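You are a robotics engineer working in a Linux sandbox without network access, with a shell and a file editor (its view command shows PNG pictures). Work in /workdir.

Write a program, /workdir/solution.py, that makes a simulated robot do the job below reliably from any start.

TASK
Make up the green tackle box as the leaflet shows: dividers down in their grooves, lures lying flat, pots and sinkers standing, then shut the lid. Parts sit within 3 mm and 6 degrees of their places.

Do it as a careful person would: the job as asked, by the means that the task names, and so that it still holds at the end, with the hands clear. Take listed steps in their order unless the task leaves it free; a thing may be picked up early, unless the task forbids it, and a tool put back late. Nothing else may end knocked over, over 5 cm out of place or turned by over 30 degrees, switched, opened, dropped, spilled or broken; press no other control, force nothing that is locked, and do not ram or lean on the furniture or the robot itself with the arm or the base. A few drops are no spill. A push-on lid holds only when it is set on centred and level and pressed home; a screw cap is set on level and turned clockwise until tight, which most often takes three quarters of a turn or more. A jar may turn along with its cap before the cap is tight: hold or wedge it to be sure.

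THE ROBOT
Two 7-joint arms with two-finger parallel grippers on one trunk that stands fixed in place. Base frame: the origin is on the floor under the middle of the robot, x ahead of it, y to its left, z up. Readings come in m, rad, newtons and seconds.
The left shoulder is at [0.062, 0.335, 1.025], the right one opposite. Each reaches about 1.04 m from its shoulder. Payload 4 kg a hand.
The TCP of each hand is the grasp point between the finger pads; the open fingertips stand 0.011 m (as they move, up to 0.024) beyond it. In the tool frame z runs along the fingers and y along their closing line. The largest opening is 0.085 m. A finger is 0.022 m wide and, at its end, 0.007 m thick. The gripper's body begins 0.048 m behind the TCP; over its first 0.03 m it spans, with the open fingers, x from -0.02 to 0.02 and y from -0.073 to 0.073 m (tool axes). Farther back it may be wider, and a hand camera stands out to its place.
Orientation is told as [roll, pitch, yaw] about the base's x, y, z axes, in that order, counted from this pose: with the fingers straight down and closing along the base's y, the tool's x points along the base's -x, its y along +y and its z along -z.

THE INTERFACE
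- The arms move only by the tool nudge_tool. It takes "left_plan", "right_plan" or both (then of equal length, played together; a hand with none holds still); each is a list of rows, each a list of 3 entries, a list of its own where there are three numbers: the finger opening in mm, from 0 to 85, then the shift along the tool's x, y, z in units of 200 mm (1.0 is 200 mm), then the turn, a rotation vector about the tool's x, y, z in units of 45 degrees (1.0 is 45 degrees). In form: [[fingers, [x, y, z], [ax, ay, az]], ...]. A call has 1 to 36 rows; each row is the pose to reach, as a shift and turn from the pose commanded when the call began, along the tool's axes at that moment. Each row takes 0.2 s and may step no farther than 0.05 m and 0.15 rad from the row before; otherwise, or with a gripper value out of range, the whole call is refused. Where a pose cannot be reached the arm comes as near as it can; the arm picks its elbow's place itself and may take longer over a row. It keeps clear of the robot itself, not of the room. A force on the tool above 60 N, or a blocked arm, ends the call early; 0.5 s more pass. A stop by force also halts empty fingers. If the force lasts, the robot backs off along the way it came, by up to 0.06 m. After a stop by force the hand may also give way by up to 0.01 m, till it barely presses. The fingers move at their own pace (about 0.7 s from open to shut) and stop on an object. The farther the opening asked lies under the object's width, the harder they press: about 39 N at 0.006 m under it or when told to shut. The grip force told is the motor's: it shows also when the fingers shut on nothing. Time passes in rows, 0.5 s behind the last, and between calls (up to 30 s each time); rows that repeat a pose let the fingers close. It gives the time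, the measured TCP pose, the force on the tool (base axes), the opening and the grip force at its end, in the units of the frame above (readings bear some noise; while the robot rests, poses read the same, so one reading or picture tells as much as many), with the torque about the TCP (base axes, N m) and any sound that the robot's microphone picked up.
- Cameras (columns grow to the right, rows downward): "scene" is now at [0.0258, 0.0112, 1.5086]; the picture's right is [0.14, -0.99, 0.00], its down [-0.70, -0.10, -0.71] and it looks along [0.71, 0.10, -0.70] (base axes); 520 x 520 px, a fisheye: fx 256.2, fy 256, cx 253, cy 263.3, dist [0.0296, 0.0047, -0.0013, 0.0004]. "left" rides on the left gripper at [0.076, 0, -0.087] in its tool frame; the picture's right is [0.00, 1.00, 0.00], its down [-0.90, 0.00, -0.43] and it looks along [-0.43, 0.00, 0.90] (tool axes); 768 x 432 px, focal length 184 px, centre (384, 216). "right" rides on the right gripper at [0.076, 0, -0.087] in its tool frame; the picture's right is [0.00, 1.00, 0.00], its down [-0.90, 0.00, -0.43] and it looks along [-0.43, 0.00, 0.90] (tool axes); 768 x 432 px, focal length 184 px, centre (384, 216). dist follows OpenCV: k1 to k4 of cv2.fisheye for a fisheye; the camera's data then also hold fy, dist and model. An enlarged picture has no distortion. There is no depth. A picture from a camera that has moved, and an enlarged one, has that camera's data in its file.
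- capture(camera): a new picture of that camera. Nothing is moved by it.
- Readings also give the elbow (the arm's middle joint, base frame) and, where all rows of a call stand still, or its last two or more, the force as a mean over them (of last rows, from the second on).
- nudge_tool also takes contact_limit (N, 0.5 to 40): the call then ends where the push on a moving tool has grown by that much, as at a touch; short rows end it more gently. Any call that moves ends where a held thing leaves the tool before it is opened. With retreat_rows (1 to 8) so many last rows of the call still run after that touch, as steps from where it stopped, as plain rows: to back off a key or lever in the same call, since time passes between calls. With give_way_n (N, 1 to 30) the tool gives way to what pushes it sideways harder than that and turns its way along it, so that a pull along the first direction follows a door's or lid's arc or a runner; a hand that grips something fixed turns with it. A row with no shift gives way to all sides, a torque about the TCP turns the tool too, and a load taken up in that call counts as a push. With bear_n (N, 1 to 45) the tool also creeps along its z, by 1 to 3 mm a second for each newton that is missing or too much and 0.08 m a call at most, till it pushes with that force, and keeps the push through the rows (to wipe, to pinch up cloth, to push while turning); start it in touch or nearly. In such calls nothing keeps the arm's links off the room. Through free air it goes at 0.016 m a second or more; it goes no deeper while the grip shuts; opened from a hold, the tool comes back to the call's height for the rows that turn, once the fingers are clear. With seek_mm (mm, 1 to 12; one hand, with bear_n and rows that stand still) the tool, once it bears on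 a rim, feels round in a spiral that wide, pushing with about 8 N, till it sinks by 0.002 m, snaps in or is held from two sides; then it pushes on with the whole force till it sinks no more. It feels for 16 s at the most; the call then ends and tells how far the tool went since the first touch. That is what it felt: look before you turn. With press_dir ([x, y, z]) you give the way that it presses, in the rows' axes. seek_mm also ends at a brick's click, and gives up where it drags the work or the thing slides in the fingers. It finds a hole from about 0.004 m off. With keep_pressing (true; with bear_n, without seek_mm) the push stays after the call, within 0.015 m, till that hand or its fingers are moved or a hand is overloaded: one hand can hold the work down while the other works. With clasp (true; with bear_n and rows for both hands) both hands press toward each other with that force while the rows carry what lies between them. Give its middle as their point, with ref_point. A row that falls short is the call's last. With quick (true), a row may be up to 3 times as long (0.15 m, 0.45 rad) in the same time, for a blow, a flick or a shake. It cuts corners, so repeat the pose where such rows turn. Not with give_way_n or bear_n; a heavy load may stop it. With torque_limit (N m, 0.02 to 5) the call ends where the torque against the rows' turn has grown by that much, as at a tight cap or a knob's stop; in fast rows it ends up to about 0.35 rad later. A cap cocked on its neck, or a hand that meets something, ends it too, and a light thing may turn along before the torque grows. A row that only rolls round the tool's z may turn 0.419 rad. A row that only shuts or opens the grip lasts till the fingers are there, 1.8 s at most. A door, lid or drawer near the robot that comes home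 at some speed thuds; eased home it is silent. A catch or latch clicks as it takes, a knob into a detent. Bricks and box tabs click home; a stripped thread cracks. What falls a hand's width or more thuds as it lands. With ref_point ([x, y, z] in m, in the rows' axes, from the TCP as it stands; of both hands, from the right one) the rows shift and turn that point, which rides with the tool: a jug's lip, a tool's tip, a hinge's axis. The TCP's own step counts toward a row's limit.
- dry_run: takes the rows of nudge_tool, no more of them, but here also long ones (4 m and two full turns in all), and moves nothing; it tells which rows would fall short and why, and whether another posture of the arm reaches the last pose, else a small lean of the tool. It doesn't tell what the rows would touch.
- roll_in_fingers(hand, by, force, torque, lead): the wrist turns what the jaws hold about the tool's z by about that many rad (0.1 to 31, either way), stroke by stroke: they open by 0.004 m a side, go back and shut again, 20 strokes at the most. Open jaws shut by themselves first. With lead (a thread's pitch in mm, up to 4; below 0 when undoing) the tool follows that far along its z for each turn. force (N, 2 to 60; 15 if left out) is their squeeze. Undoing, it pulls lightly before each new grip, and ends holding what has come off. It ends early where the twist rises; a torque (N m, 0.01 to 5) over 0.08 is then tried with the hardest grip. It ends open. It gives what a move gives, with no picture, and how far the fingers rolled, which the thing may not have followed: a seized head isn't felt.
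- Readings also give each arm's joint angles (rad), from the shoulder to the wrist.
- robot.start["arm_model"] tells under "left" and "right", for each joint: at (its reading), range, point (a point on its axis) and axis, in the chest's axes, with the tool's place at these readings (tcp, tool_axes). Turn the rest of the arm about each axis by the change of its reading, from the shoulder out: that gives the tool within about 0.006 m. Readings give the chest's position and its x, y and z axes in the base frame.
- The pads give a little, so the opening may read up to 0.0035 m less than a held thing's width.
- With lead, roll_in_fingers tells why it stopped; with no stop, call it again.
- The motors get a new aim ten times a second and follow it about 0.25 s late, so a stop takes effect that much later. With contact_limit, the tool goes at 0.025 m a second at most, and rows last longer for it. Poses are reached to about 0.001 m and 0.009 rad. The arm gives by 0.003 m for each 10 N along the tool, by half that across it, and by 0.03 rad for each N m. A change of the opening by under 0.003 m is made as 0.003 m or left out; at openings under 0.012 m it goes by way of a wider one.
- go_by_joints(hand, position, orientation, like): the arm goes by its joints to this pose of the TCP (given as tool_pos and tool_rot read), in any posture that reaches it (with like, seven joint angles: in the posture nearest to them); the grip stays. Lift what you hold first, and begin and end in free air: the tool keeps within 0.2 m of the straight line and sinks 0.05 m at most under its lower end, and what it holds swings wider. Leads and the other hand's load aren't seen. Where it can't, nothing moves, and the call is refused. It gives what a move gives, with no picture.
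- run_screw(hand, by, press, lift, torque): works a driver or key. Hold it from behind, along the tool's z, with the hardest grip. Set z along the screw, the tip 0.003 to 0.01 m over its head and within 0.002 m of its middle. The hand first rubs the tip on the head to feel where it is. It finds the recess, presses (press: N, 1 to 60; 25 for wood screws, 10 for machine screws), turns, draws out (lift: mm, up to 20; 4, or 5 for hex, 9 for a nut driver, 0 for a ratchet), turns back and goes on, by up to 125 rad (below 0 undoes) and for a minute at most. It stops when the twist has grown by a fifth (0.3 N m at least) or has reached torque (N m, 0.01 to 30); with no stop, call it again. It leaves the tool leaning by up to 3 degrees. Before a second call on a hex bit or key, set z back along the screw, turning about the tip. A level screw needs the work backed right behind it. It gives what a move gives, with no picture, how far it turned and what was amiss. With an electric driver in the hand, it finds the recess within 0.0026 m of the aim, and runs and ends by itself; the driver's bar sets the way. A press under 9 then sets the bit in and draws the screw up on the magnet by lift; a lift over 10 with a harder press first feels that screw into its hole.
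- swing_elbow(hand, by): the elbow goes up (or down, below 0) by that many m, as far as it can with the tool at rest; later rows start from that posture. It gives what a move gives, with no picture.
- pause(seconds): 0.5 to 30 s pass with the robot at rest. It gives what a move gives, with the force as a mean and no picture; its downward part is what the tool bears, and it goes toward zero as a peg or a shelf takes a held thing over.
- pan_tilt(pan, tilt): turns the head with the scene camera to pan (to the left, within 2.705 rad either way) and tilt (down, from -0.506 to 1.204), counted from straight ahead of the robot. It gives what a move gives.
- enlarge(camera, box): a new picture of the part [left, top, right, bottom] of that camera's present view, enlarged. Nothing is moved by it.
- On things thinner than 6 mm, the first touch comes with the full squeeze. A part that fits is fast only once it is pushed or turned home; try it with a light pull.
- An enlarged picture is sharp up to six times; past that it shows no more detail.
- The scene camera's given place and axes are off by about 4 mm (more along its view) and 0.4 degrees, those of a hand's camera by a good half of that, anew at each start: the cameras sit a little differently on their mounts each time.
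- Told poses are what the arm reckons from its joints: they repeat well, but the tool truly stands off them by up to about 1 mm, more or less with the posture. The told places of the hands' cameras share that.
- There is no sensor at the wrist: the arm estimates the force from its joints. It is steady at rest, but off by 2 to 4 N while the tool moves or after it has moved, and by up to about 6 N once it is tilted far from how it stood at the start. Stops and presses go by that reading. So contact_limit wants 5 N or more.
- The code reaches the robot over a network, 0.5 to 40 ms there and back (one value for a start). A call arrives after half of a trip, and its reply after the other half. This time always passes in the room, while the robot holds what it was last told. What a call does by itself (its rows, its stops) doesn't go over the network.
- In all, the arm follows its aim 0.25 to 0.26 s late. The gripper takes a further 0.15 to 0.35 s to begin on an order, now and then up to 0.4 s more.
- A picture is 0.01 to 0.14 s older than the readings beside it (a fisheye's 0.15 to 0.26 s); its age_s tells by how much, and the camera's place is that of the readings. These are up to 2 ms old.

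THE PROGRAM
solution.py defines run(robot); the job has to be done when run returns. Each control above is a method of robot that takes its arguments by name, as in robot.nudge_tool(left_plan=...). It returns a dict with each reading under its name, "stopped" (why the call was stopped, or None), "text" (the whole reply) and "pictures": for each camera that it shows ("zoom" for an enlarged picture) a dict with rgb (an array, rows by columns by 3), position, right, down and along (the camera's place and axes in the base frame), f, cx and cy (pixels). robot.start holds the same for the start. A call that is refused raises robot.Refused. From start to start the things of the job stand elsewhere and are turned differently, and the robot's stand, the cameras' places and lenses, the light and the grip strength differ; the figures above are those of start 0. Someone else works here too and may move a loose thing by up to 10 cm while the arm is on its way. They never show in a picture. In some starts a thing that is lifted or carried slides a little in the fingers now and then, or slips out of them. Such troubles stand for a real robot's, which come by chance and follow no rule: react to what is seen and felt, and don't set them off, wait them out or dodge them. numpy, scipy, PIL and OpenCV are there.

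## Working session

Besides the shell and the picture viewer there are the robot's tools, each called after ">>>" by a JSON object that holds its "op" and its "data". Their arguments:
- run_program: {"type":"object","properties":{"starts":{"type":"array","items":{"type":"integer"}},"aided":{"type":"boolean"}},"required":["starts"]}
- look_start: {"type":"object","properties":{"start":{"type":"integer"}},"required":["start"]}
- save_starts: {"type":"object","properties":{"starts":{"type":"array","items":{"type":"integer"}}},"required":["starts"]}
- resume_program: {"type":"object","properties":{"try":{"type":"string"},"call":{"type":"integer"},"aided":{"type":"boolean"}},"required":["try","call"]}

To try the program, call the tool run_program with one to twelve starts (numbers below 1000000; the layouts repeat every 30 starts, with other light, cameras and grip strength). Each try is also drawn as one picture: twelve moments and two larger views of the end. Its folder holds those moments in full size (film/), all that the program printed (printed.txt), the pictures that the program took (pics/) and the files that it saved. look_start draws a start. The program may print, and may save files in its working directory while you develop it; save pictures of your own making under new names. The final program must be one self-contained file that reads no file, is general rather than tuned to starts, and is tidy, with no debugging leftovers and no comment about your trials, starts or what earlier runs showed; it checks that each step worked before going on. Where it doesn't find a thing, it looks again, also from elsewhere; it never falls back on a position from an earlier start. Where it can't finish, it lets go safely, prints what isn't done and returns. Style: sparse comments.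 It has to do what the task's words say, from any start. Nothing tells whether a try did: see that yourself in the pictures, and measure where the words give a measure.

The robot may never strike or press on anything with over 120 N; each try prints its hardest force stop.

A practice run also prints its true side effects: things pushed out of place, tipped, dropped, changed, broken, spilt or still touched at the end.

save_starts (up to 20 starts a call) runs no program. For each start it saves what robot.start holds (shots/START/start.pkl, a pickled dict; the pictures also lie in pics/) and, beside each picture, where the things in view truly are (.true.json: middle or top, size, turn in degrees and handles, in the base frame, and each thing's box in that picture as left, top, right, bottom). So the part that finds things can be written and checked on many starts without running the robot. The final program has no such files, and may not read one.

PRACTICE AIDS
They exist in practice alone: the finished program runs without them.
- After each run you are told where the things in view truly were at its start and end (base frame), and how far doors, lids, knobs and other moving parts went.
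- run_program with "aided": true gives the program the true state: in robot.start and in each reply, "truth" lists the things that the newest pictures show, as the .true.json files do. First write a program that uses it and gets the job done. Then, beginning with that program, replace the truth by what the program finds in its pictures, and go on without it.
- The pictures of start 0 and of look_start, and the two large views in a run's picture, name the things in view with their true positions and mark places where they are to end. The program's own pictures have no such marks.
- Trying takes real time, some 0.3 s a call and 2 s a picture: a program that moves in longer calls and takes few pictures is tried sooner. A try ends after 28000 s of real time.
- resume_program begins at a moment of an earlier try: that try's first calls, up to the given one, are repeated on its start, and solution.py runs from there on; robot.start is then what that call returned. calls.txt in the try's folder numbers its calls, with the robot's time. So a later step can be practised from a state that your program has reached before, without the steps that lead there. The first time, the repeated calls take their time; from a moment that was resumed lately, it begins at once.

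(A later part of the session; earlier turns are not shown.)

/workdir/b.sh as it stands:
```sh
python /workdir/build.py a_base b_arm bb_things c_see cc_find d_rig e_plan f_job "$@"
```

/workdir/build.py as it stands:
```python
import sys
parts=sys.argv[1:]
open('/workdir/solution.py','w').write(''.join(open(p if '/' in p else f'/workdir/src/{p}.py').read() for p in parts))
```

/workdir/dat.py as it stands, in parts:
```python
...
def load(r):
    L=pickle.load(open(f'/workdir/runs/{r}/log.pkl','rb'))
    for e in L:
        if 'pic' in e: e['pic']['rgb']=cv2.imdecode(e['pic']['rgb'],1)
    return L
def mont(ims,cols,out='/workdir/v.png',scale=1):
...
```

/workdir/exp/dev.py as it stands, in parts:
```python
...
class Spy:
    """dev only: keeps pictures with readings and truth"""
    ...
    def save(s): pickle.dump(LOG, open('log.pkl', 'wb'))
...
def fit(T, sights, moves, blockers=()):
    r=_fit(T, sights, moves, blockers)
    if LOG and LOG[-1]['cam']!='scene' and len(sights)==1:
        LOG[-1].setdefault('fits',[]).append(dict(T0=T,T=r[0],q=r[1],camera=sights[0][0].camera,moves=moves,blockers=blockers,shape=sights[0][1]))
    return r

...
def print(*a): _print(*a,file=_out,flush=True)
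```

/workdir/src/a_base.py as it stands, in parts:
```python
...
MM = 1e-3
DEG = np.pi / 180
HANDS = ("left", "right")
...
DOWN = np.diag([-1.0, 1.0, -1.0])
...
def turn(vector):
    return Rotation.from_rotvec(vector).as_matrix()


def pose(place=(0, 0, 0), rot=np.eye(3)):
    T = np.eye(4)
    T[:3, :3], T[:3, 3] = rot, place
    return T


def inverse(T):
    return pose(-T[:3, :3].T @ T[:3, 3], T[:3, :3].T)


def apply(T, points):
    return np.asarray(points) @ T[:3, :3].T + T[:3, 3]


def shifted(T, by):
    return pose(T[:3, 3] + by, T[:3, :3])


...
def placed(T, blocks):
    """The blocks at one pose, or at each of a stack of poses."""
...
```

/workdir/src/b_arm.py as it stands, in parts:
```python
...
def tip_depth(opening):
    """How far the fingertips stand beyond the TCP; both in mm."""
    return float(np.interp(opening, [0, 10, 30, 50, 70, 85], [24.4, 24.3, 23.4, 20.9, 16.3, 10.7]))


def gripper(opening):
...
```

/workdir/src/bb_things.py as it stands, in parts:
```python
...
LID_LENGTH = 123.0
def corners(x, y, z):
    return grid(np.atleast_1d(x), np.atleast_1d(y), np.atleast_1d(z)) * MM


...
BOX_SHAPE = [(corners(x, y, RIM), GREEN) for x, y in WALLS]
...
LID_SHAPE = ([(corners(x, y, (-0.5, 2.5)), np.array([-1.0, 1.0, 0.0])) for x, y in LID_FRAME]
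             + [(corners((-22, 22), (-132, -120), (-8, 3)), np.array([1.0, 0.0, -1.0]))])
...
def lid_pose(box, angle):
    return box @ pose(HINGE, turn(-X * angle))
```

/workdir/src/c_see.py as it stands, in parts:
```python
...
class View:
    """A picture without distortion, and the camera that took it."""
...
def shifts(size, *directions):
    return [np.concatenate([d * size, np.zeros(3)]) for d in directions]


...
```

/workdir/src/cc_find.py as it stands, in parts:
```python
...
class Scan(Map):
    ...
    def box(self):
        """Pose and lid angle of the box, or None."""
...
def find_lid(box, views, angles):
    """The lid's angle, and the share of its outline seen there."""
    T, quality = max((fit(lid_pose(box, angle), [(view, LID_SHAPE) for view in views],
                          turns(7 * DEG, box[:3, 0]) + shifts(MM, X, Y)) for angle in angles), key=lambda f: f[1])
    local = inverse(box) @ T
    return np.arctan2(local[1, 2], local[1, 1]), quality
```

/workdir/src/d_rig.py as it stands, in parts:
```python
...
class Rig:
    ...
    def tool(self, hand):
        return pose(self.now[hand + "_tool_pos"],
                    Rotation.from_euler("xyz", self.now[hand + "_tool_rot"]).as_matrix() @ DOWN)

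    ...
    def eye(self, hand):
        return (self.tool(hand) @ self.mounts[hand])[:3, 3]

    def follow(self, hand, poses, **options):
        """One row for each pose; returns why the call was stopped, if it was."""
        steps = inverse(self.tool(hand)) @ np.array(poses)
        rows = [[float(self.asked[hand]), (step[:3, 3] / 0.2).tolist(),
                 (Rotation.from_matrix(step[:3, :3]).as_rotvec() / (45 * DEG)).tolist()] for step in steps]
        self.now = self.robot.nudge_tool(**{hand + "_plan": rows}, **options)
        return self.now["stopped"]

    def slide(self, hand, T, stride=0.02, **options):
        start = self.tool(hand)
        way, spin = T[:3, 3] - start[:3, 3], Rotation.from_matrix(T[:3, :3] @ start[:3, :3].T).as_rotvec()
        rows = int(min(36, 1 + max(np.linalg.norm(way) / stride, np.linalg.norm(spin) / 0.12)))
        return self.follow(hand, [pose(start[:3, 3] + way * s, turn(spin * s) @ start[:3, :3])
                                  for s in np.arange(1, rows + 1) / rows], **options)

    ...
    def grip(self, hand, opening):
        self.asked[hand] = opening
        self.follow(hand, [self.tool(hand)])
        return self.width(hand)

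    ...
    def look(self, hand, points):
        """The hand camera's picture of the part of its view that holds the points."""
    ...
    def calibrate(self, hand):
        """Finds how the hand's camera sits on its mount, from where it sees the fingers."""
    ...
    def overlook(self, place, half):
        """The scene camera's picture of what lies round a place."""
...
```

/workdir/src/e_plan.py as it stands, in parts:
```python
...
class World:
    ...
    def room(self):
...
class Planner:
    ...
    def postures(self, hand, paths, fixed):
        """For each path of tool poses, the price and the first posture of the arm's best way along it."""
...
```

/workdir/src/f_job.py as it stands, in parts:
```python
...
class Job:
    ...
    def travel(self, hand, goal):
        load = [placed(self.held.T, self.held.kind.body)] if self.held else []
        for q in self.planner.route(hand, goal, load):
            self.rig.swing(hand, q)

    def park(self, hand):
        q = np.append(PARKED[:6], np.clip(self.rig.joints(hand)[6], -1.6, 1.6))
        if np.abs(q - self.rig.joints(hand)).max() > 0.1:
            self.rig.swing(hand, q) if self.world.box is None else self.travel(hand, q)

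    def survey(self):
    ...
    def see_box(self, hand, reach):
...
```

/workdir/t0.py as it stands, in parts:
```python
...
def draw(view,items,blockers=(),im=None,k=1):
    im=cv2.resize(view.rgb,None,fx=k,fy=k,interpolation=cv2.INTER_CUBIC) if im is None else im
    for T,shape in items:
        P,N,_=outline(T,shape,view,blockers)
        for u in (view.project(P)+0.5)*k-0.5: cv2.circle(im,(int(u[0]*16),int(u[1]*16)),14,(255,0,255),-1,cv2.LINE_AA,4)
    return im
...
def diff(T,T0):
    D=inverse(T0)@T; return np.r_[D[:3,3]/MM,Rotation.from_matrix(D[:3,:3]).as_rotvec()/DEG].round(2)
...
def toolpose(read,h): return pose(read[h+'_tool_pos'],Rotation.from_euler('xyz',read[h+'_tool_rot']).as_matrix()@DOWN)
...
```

View /workdir/v.png

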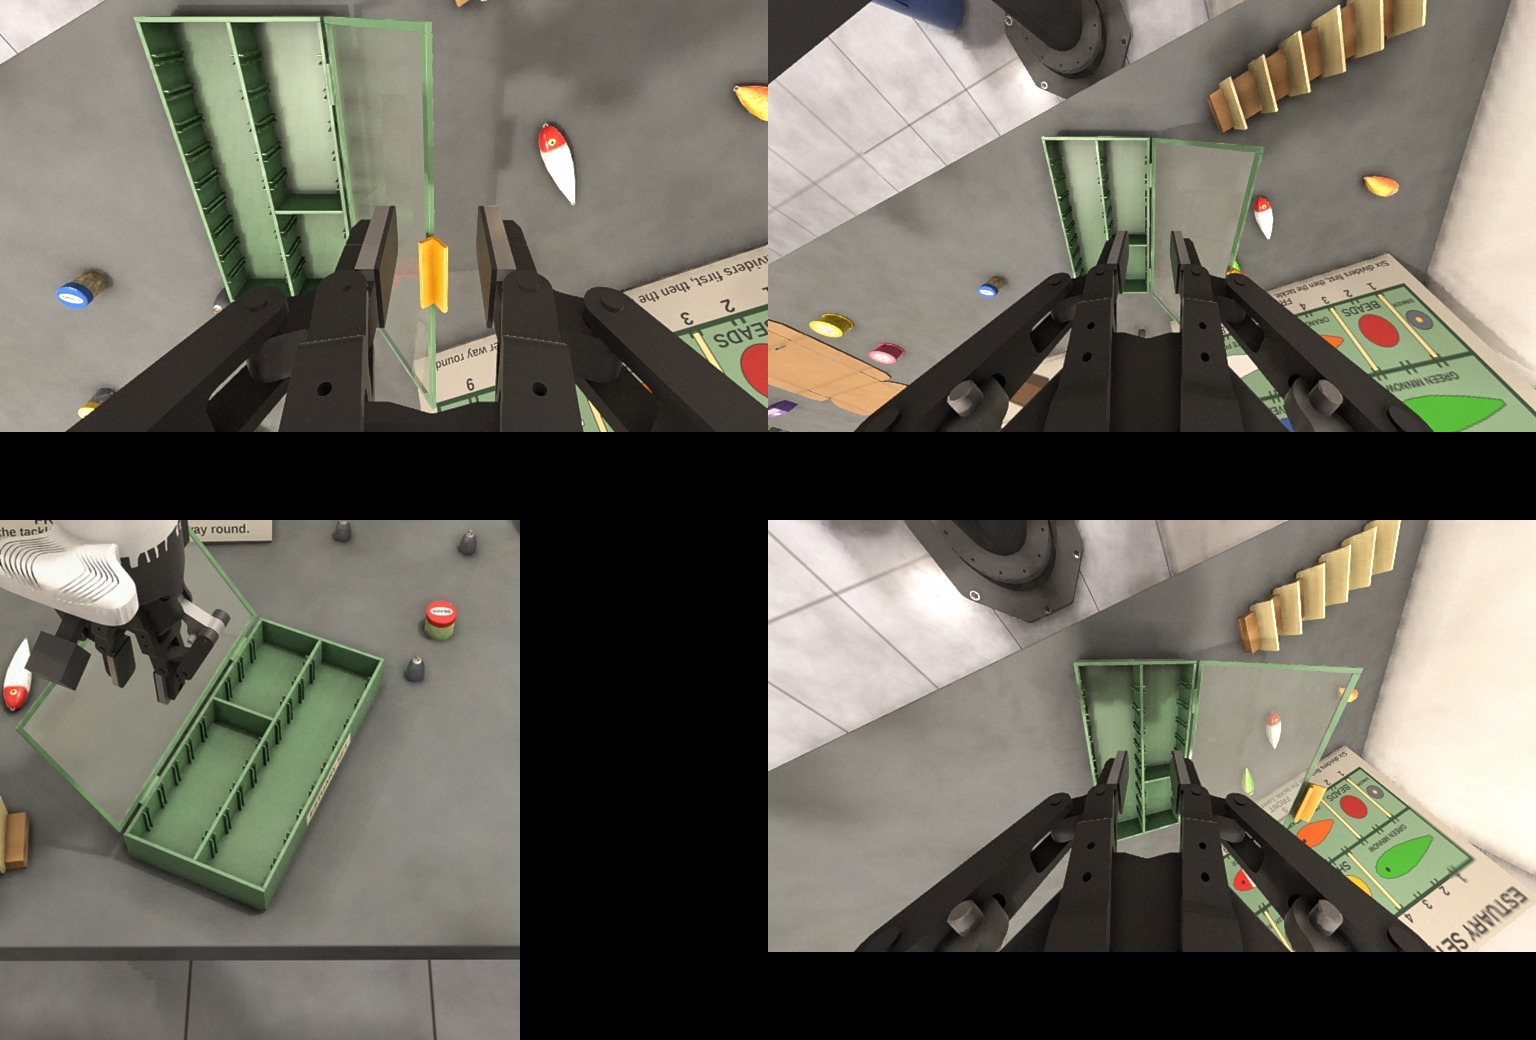

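```bash
cd /workdir; cat > t7.py <<'E'
from t0 import *
L=load('020_start13')
for i,e in enumerate(L): print(i,e['cam'],e['by'],e['n'],[round(f['q'],2) for f in e.get('fits',[])][:3])
e=[e for e in L if e['by'][1]=='see_box'][0]; f=e['fits'][0]; box=f['T']
mount=inverse(toolpose(e['read'],'left'))@f['camera']
vs=[]
for e in L:
    if e['cam']=='left' and e['n']>20:
        T=toolpose(e['read'],'left'); vs.append(View(e['pic'],T@mount,placed(T,gripper(e['read']['left_width']*1e3))))
ims=[]
for v in vs[1:5]:
    ims.append(draw(v,[(lid_pose(box,125*DEG),LID_SHAPE),(box,BOX_SHAPE)],k=2)[:700,400:1400])
mont(ims,2,scale=0.8)
T=lid_pose(box,125*DEG)
sh=[LID_SHAPE[2]]
T2,q=fit(T,[(v,sh) for v in vs[:6]],shifts(12*MM,T[:3,1],T[:3,2])); print(diff(T2,T),q)
E
python t7.py; cat dat.py
```

```text
0 left ['calibrate', 'run', '<module>'] 3 []
1 left ['calibrate', 'run', '<module>'] 5 []
2 right ['calibrate', 'run', '<module>'] 8 []
3 right ['calibrate', 'run', '<module>'] 10 []
4 scene ['survey', 'run', '<module>'] 12 []
5 scene ['survey', 'run', '<module>'] 13 []
6 scene ['survey', 'run', '<module>'] 14 []
7 scene ['survey', 'run', '<module>'] 15 []
8 scene ['survey', 'run', '<module>'] 16 []
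9 scene ['survey', 'run', '<module>'] 17 []
10 scene ['survey', 'run', '<module>'] 18 []
11 left ['see_box', 'run', '<module>'] 21 [0.77]
12 left ['run', '<module>', '_run_code'] 22 [0.54]
13 left ['<module>', '_run_code', '_run_module_as_main'] 25 []
14 scene ['run', '<module>', '_run_code'] 26 []
15 left ['<module>', '_run_code', '_run_module_as_main'] 28 []
16 scene ['run', '<module>', '_run_code'] 29 []
17 left ['<module>', '_run_code', '_run_module_as_main'] 31 []
18 scene ['run', '<module>', '_run_code'] 32 []
19 left ['<module>', '_run_code', '_run_module_as_main'] 34 []
20 scene ['run', '<module>', '_run_code'] 35 []
21 left ['<module>', '_run_code', '_run_module_as_main'] 37 []
22 scene ['run', '<module>', '_run_code'] 38 []
23 left ['<module>', '_run_code', '_run_module_as_main'] 42 []
24 left ['<module>', '_run_code', '_run_module_as_main'] 54 []
25 scene ['run', '<module>', '_run_code'] 57 []
import pickle,cv2,numpy as np
def load(r):
    L=pickle.load(open(f'/workdir/runs/{r}/log.pkl','rb'))
    for e in L:
        if 'pic' in e: e['pic']['rgb']=cv2.imdecode(e['pic']['rgb'],1)
    return L
def mont(ims,cols,out='/workdir/v.png',scale=1):
    h=max(i.shape[0] for i in ims); w=max(i.shape[1] for i in ims); rows=-(-len(ims)//cols)
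    M=np.zeros((h*rows,w*cols,3),np.uint8)
    for k,i in enumerate(ims):
        if i.ndim==2: i=np.dstack([i]*3)
        M[k//cols*h:k//cols*h+i.shape[0],k%cols*w:k%cols*w+i.shape[1]]=np.clip(i,0,255)
    if scale!=1: M=cv2.resize(M,None,fx=scale,fy=scale,interpolation=cv2.INTER_AREA)
    cv2.imwrite(out,M[...,::-1])Traceback (most recent call last):
  File "/workdir/t7.py", line 4, in <module>
    e=[e for e in L if e['by'][1]=='see_box'][0]; f=e['fits'][0]; box=f['T']
      ~~~~~~~~~~~~~~~~~~~~~~~~~~~~~~~~~~~~~~~^^^
IndexError: list index out of range
```

View /workdir/v.png

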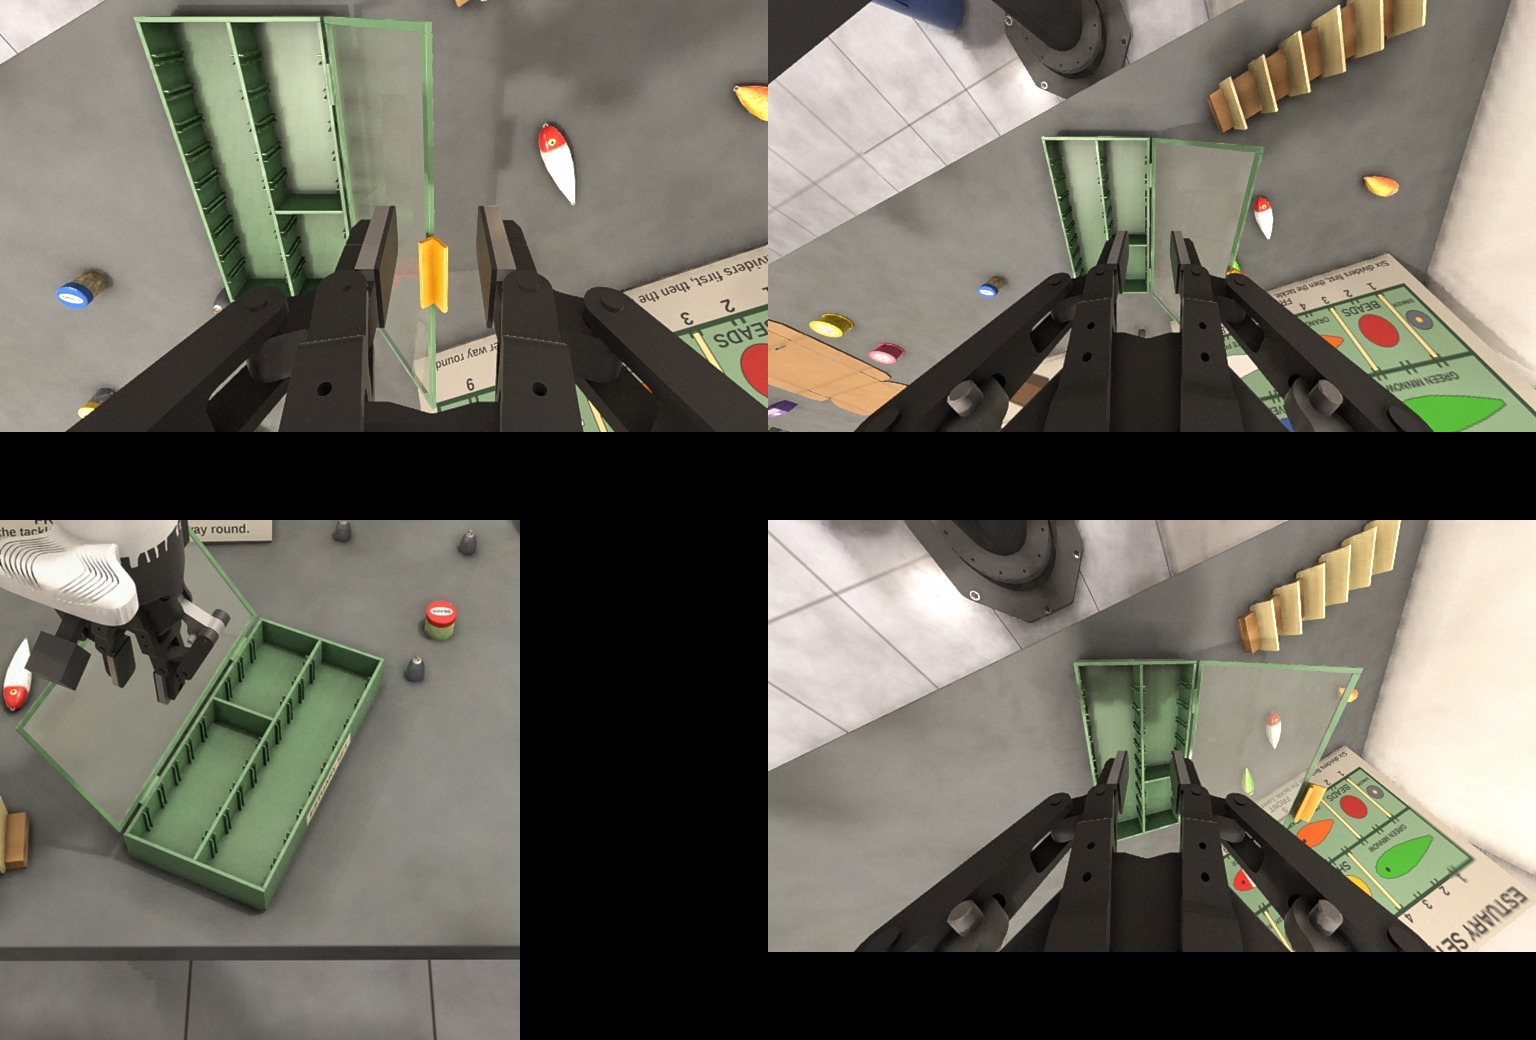

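```bash
cd /workdir; sed -i "s/e\['by'\]\[1\]=='see_box'/e['by'][0]=='see_box'/; /^for i,e in enumerate(L): print/d" t7.py; python t7.py
```

```text
[0.   0.75 0.66 0.   0.   0.  ] 0.5191813642202208
```

View /workdir/v.png

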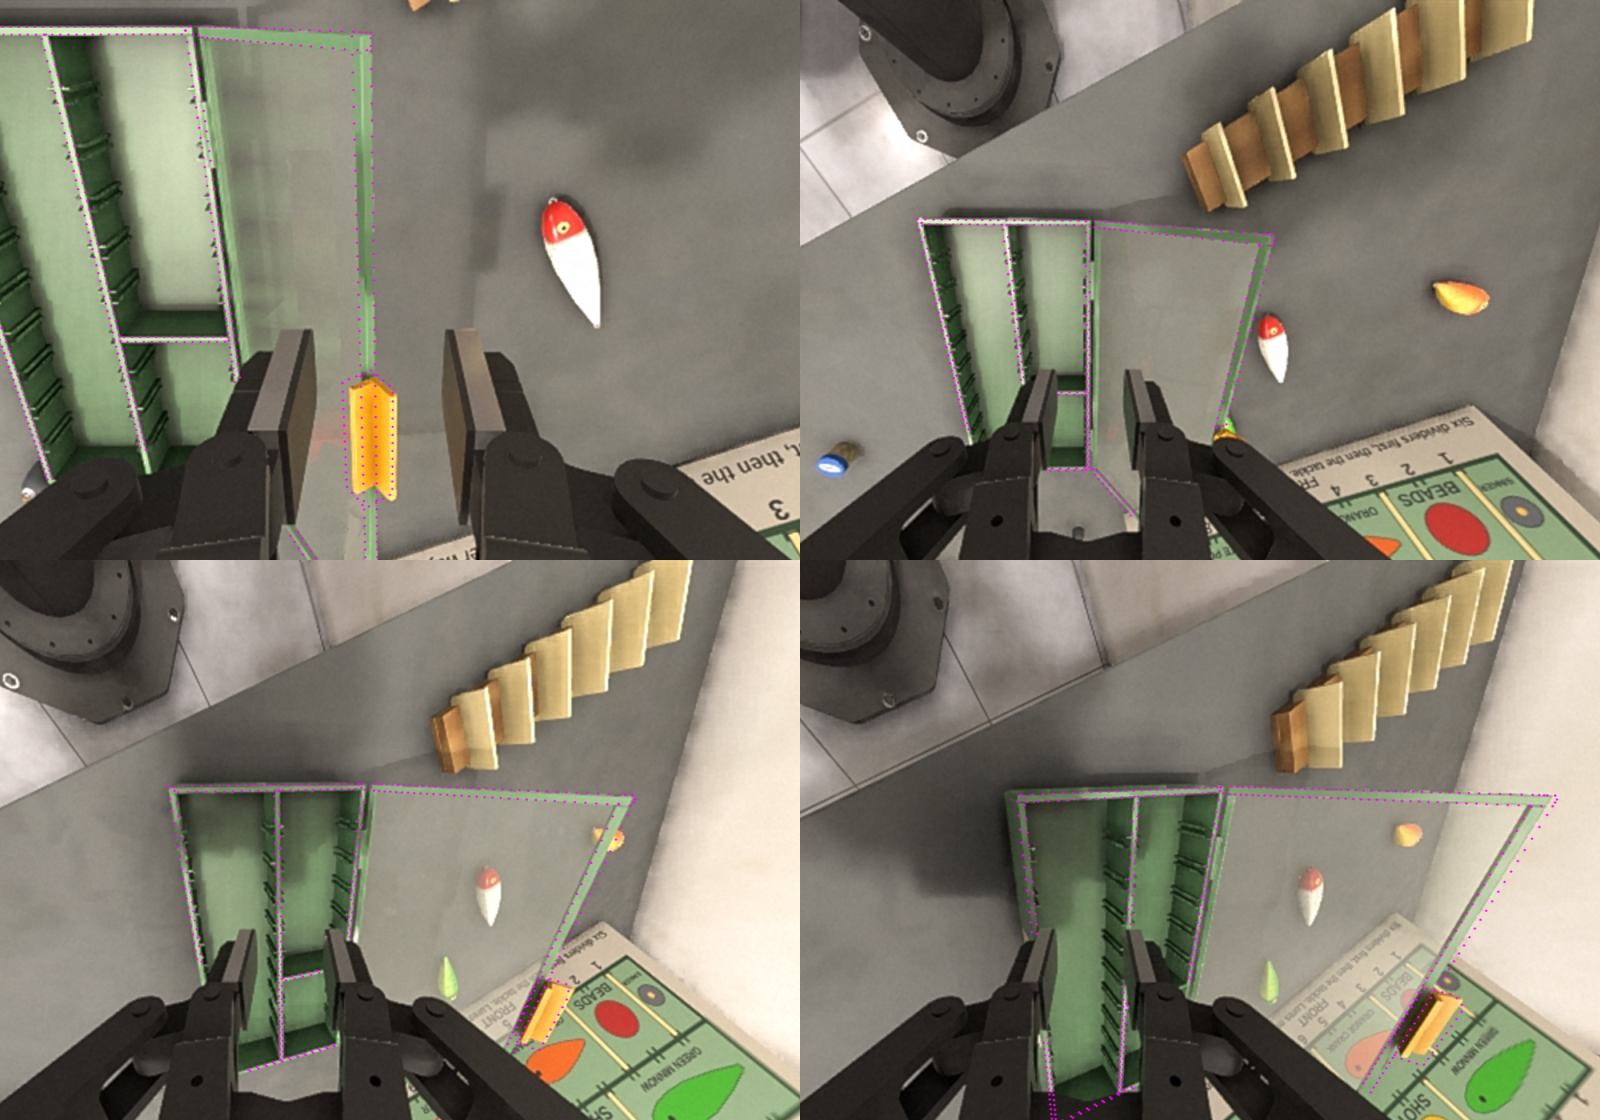

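```bash
cd /workdir; cat > exp/lid.py <<'E'

def lid_path(box, opened, along, flip, pitch, lean):
    """Tool poses that straddle the lid's edge: the far finger tips it over, the near one lets it down."""
    path = []
    for angle in [*np.linspace(opened / DEG + 4, 84, 9), *np.linspace(68, 15 - 0.36 * lean, 13)]:
        leaning = turn(X * np.interp(angle, [20, 70], [lean, 0]) * DEG)
        rot = leaning @ turn(Y * pitch * DEG) @ turn(Z * flip * DEG) @ DOWN
        edge = apply(lid_pose(np.eye(4), angle * DEG), np.array([along, 1 - LID_LENGTH, 1]) * MM)
        aside = leaning @ Y * (-10.5 if angle > 75 else 10.5)
        path.append(pose(edge + (aside - rot[:, 2] * (tip_depth(24) - np.interp(angle, [10, 60], [7, 12]))) * MM, rot))
    return box @ np.array(path)

def run(robot):
    robot=Spy(robot); job=Job(robot); rig=job.rig; w=job.world
    import traceback
    try:
        for hand in HANDS: job.park(hand); rig.calibrate(hand)
        job.survey()
        opts=list(itertools.product((-60,60),(0,180),(0,20,-20),(25,0)))
        paths=np.array([lid_path(w.box,w.lid,*o)[[0,8,14,21]] for o in opts])
        best=[]
        for h in HANDS:
            p,q=job.planner.postures(h,np.concatenate([np.array([[shifted(T,0.05*Z)] for T in paths[:,0]]),paths],1),w.room())
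            p+=[(o[2]/20)**2+(o[3]==0) for o in opts]; k=p.argmin(); best.append((p[k],h,opts[k],q[k]))
        p,h,o,q=min(best,key=lambda b:b[0]); print(p,h,o)
        job.travel(h,q); rig.grip(h,24); job.see_box(h,14*MM)
        robot.tag='lid'; v=rig.look(h,apply(lid_pose(w.box,w.lid),corners((-130,130),(-135,0),0)))
        print(find_lid(w.box,[v],[w.lid]),w.lid)
        path=lid_path(w.box,w.lid,*o)
        rig.slide(h,shifted(path[0],0.03*Z))
        rig.slide(h,path[0],0.008,contact_limit=8)
        for A in (path[1:9],path[9:16],path[16:]):
            rig.follow(h,A)
            print(rig.now[h+'_force']); robot.capture(camera=h); rig.overlook(w.box[:3,3],60)
        rig.slide(h,shifted(rig.tool(h),-0.012*w.box[:3,1]),0.002)
        robot.capture(camera=h); rig.overlook(w.box[:3,3],60)
        rig.slide(h,shifted(rig.tool(h),0.05*Z)); rig.grip(h,0)
        P=w.box@pose(np.array([0,-56,37+24.4])*MM,turn(Z*o[1]*DEG)@DOWN)
        rig.slide(h,shifted(P,0.03*Z)); robot.capture(camera=h)
        for f in (6,12,20,30,40,6):
            rig.slide(h,shifted(P,0.012*Z)); rig.slide(h,shifted(P,-0.03*Z),0.004,contact_limit=f)
            print(f,((inverse(w.box)@rig.tool(h))[:3,3]/MM-[0,0,24.4]).round(1),rig.now[h+'_force'])
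        rig.slide(h,shifted(P,0.03*Z)); robot.capture(camera=h)
        rig.slide(h,shifted(P,0.1*Z)); job.park(h); rig.overlook(w.box[:3,3],60)
    except Exception:
        print(traceback.format_exc())
    robot.save()
E
sh b.sh exp/dev.py exp/lid.py
```

```text
(no output)
```

>>> {"op": "run_program", "data": {"starts": [13,2], "aided": true}}

```text
start 13: the program ran to its end; ended at 61 s after 57 calls; force stops 0; side effects: none; picture: runs/021_start13/film.png
truly, at the start (base frame, m): green tackle box middle [0.519, 0.038, 0.757], turned -24.0 degrees; box divider middle [0.419, 0.411, 0.761], turned -83.0 degrees; box divider middle [0.423, 0.377, 0.761], turned -83.0 degrees; box divider middle [0.427, 0.344, 0.761], turned -83.0 degrees; box divider middle [0.431, 0.31, 0.761], turned -83.0 degrees; box divider middle [0.436, 0.276, 0.761], turned -83.0 degrees; box divider middle [0.44, 0.242, 0.761], turned -83.0 degrees; green minnow lure middle [0.698, 0.194, 0.748], turned -3.0 degrees; white popper lure middle [0.612, 0.26, 0.748], turned -179.0 degrees; orange crank lure middle [0.625, 0.422, 0.748], turned 44.0 degrees; yellow shot pot middle [0.688, -0.343, 0.753], turned -124.0 degrees; blue swivel pot middle [0.544, -0.213, 0.753], turned 47.0 degrees; red bead pot middle [0.67, -0.124, 0.753], turned 88.0 degrees; bell sinker middle [0.615, -0.098, 0.753], turned 24.0 degrees; bell sinker middle [0.775, -0.161, 0.753], turned 50.0 degrees; bell sinker middle [0.794, -0.036, 0.753], turned -109.0 degrees
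truly, at the end (base frame, m): green tackle box middle [0.52, 0.038, 0.757], turned -24.0 degrees; box divider middle [0.419, 0.411, 0.761], turned -83.0 degrees; box divider middle [0.423, 0.377, 0.761], turned -83.0 degrees; box divider middle [0.427, 0.344, 0.761], turned -83.0 degrees; box divider middle [0.431, 0.31, 0.761], turned -83.0 degrees; box divider middle [0.436, 0.276, 0.761], turned -83.0 degrees; box divider middle [0.44, 0.242, 0.761], turned -83.0 degrees; green minnow lure middle [0.698, 0.194, 0.748], turned -3.0 degrees; white popper lure middle [0.612, 0.26, 0.748], turned -179.0 degrees; orange crank lure middle [0.625, 0.422, 0.748], turned 44.0 degrees; yellow shot pot middle [0.688, -0.343, 0.753], turned -124.0 degrees; blue swivel pot middle [0.544, -0.213, 0.753], turned 47.0 degrees; red bead pot middle [0.67, -0.124, 0.753], turned 88.0 degrees; bell sinker middle [0.615, -0.098, 0.753], turned 24.0 degrees; bell sinker middle [0.775, -0.161, 0.753], turned 50.0 degrees; bell sinker middle [0.794, -0.036, 0.753], turned -109.0 degrees

start 2: the program ran to its end; ended at 65 s after 57 calls; force stops 0; side effects: none; picture: runs/021_start2/film.png
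truly, at the start (base frame, m): green tackle box middle [0.656, 0.035, 0.757], turned 32.0 degrees; box divider middle [0.463, 0.284, 0.761], turned -88.0 degrees; box divider middle [0.464, 0.25, 0.761], turned -88.0 degrees; box divider middle [0.465, 0.216, 0.761], turned -88.0 degrees; box divider middle [0.466, 0.182, 0.761], turned -88.0 degrees; box divider middle [0.468, 0.148, 0.761], turned -88.0 degrees; box divider middle [0.469, 0.114, 0.761], turned -88.0 degrees; green minnow lure middle [0.581, 0.288, 0.748], turned -71.0 degrees; white popper lure middle [0.668, 0.398, 0.748], turned -78.0 degrees; orange crank lure middle [0.514, 0.379, 0.748], turned 11.0 degrees; yellow shot pot middle [0.729, -0.177, 0.753], turned -101.0 degrees; blue swivel pot middle [0.599, -0.144, 0.753], turned -121.0 degrees; red bead pot middle [0.738, -0.372, 0.753], turned 35.0 degrees; bell sinker middle [0.537, -0.193, 0.753], turned -71.0 degrees; bell sinker middle [0.492, -0.187, 0.753], turned -102.0 degrees; bell sinker middle [0.765, -0.326, 0.753], turned 90.0 degrees
truly, at the end (base frame, m): green tackle box middle [0.656, 0.035, 0.757], turned 32.0 degrees; box divider middle [0.463, 0.284, 0.761], turned -88.0 degrees; box divider middle [0.464, 0.25, 0.761], turned -88.0 degrees; box divider middle [0.465, 0.216, 0.761], turned -88.0 degrees; box divider middle [0.466, 0.182, 0.761], turned -88.0 degrees; box divider middle [0.468, 0.148, 0.761], turned -88.0 degrees; box divider middle [0.469, 0.114, 0.761], turned -88.0 degrees; green minnow lure middle [0.581, 0.288, 0.748], turned -71.0 degrees; white popper lure middle [0.668, 0.398, 0.748], turned -78.0 degrees; orange crank lure middle [0.514, 0.379, 0.748], turned 11.0 degrees; yellow shot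 pot middle [0.729, -0.177, 0.753], turned -101.0 degrees; blue swivel pot middle [0.599, -0.144, 0.753], turned -121.0 degrees; red bead pot middle [0.738, -0.372, 0.753], turned 35.0 degrees; bell sinker middle [0.537, -0.193, 0.753], turned -71.0 degrees; bell sinker middle [0.492, -0.187, 0.753], turned -102.0 degrees; bell sinker middle [0.765, -0.326, 0.753], turned 90.0 degrees
```

```bash
cd /workdir; cat runs/021*/log.txt | cut -c1-260; cat > t8.py <<'E'
from t0 import *
ims=[]
for r in sys.argv[1:]:
    L=load(r); ims+=[cv2.resize(e['pic']['rgb'],None,fx=300/e['pic']['rgb'].shape[0],fy=300/e['pic']['rgb'].shape[0],interpolation=cv2.INTER_AREA)[:, :] for e in L[13:] if e['cam']=='scene']
mont(ims,5)
E
python t8.py 021_start13 021_start2
```

```text
0.0043885334958354534 left (60, 180, 0, 25)
   box [-5.5 -2.8  0.1] 0.78
(np.float64(2.1792986349811323), 0.5189755719438609) 2.190388048015974
[-0.2, 2.3, 1.1]
[-0.4, -0.1, 1.1]
[1.1, 0.5, 1.4]
   [42 42s] stopped in row 5 (left hand): the force on the tool changed by as much as was asked; the commanded pose now lies on the row's line, as far along as the tool got
6 [  1.5 -56.1  41.4] [0.6, 0.6, 1.8]
   [44 44s] heard: click | stopped in row 6 (left hand): the force on the tool changed by as much as was asked; the commanded pose now lies on the row's line, as far along as the tool got
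12 [ -0.7 -56.3  37.2] [0.5, 0.2, 1.6]
   [46 47s] stopped in row 7 (left hand): the force on the tool changed by as much as was asked; the commanded pose now lies on the row's line, as far along as the tool got
20 [  0.2 -55.3  37. ] [0.1, 1.0, 1.3]
   [48 50s] stopped in row 9 (left hand): the force on the tool changed by as much as was asked; the commanded pose now lies on the row's line, as far along as the tool got
30 [  0.6 -56.   37. ] [-0.4, 1.6, 2.2]
   [50 54s] stopped in row 11 (left hand): the force on the tool changed by as much as was asked; the commanded pose now lies on the row's line, as far along as the tool got
40 [ -0.1 -55.7  37. ] [-1.2, 1.8, 3.7]
   [52 56s] stopped in row 5 (left hand): the force on the tool changed by as much as was asked; the commanded pose now lies on the row's line, as far along as the tool got
6 [ -0.1 -56.1  37. ] [-0.2, 0.2, 2.1]
0.0031843912234603223 right (-60, 180, 0, 25)
   box [ 2.7 -5.   0.1] 0.74
(np.float64(2.1927114458507355), 0.5239495649475534) 2.182562992125593
[-0.6, 1.4, 0.3]
[-0.9, -0.5, 0.6]
[-0.8, 0.5, 0.3]
   [42 44s] stopped in row 5 (right hand): the force on the tool changed by as much as was asked; the commanded pose now lies on the row's line, as far along as the tool got
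6 [  0.8 -55.1  41.1] [-0.5, 1.2, 1.8]
   [44 46s] heard: click | stopped in row 7 (right hand): the force on the tool changed by as much as was asked; the commanded pose now lies on the row's line, as far along as the tool got
12 [  0.2 -57.   36.1] [-0.5, -0.3, 1.0]
   [46 50s] stopped in row 9 (right hand): the force on the tool changed by as much as was asked; the commanded pose now lies on the row's line, as far along as the tool got
20 [ -0.1 -55.6  36.3] [-0.4, -0.3, 1.2]
   [48 53s] stopped in row 11 (right hand): the force on the tool changed by as much as was asked; the commanded pose now lies on the row's line, as far along as the tool got
30 [ -0.7 -55.5  35.9] [-1.2, 0.3, 3.0]
40 [  0.8 -56.1  35.8] [-13.2, -5.8, 36.9]
   [52 59s] stopped in row 3 (right hand): the force on the tool changed by as much as was asked; the commanded pose now lies on the row's line, as far along as the tool got
6 [  0.8 -57.1  36. ] [-0.8, -0.9, 2.2]
```

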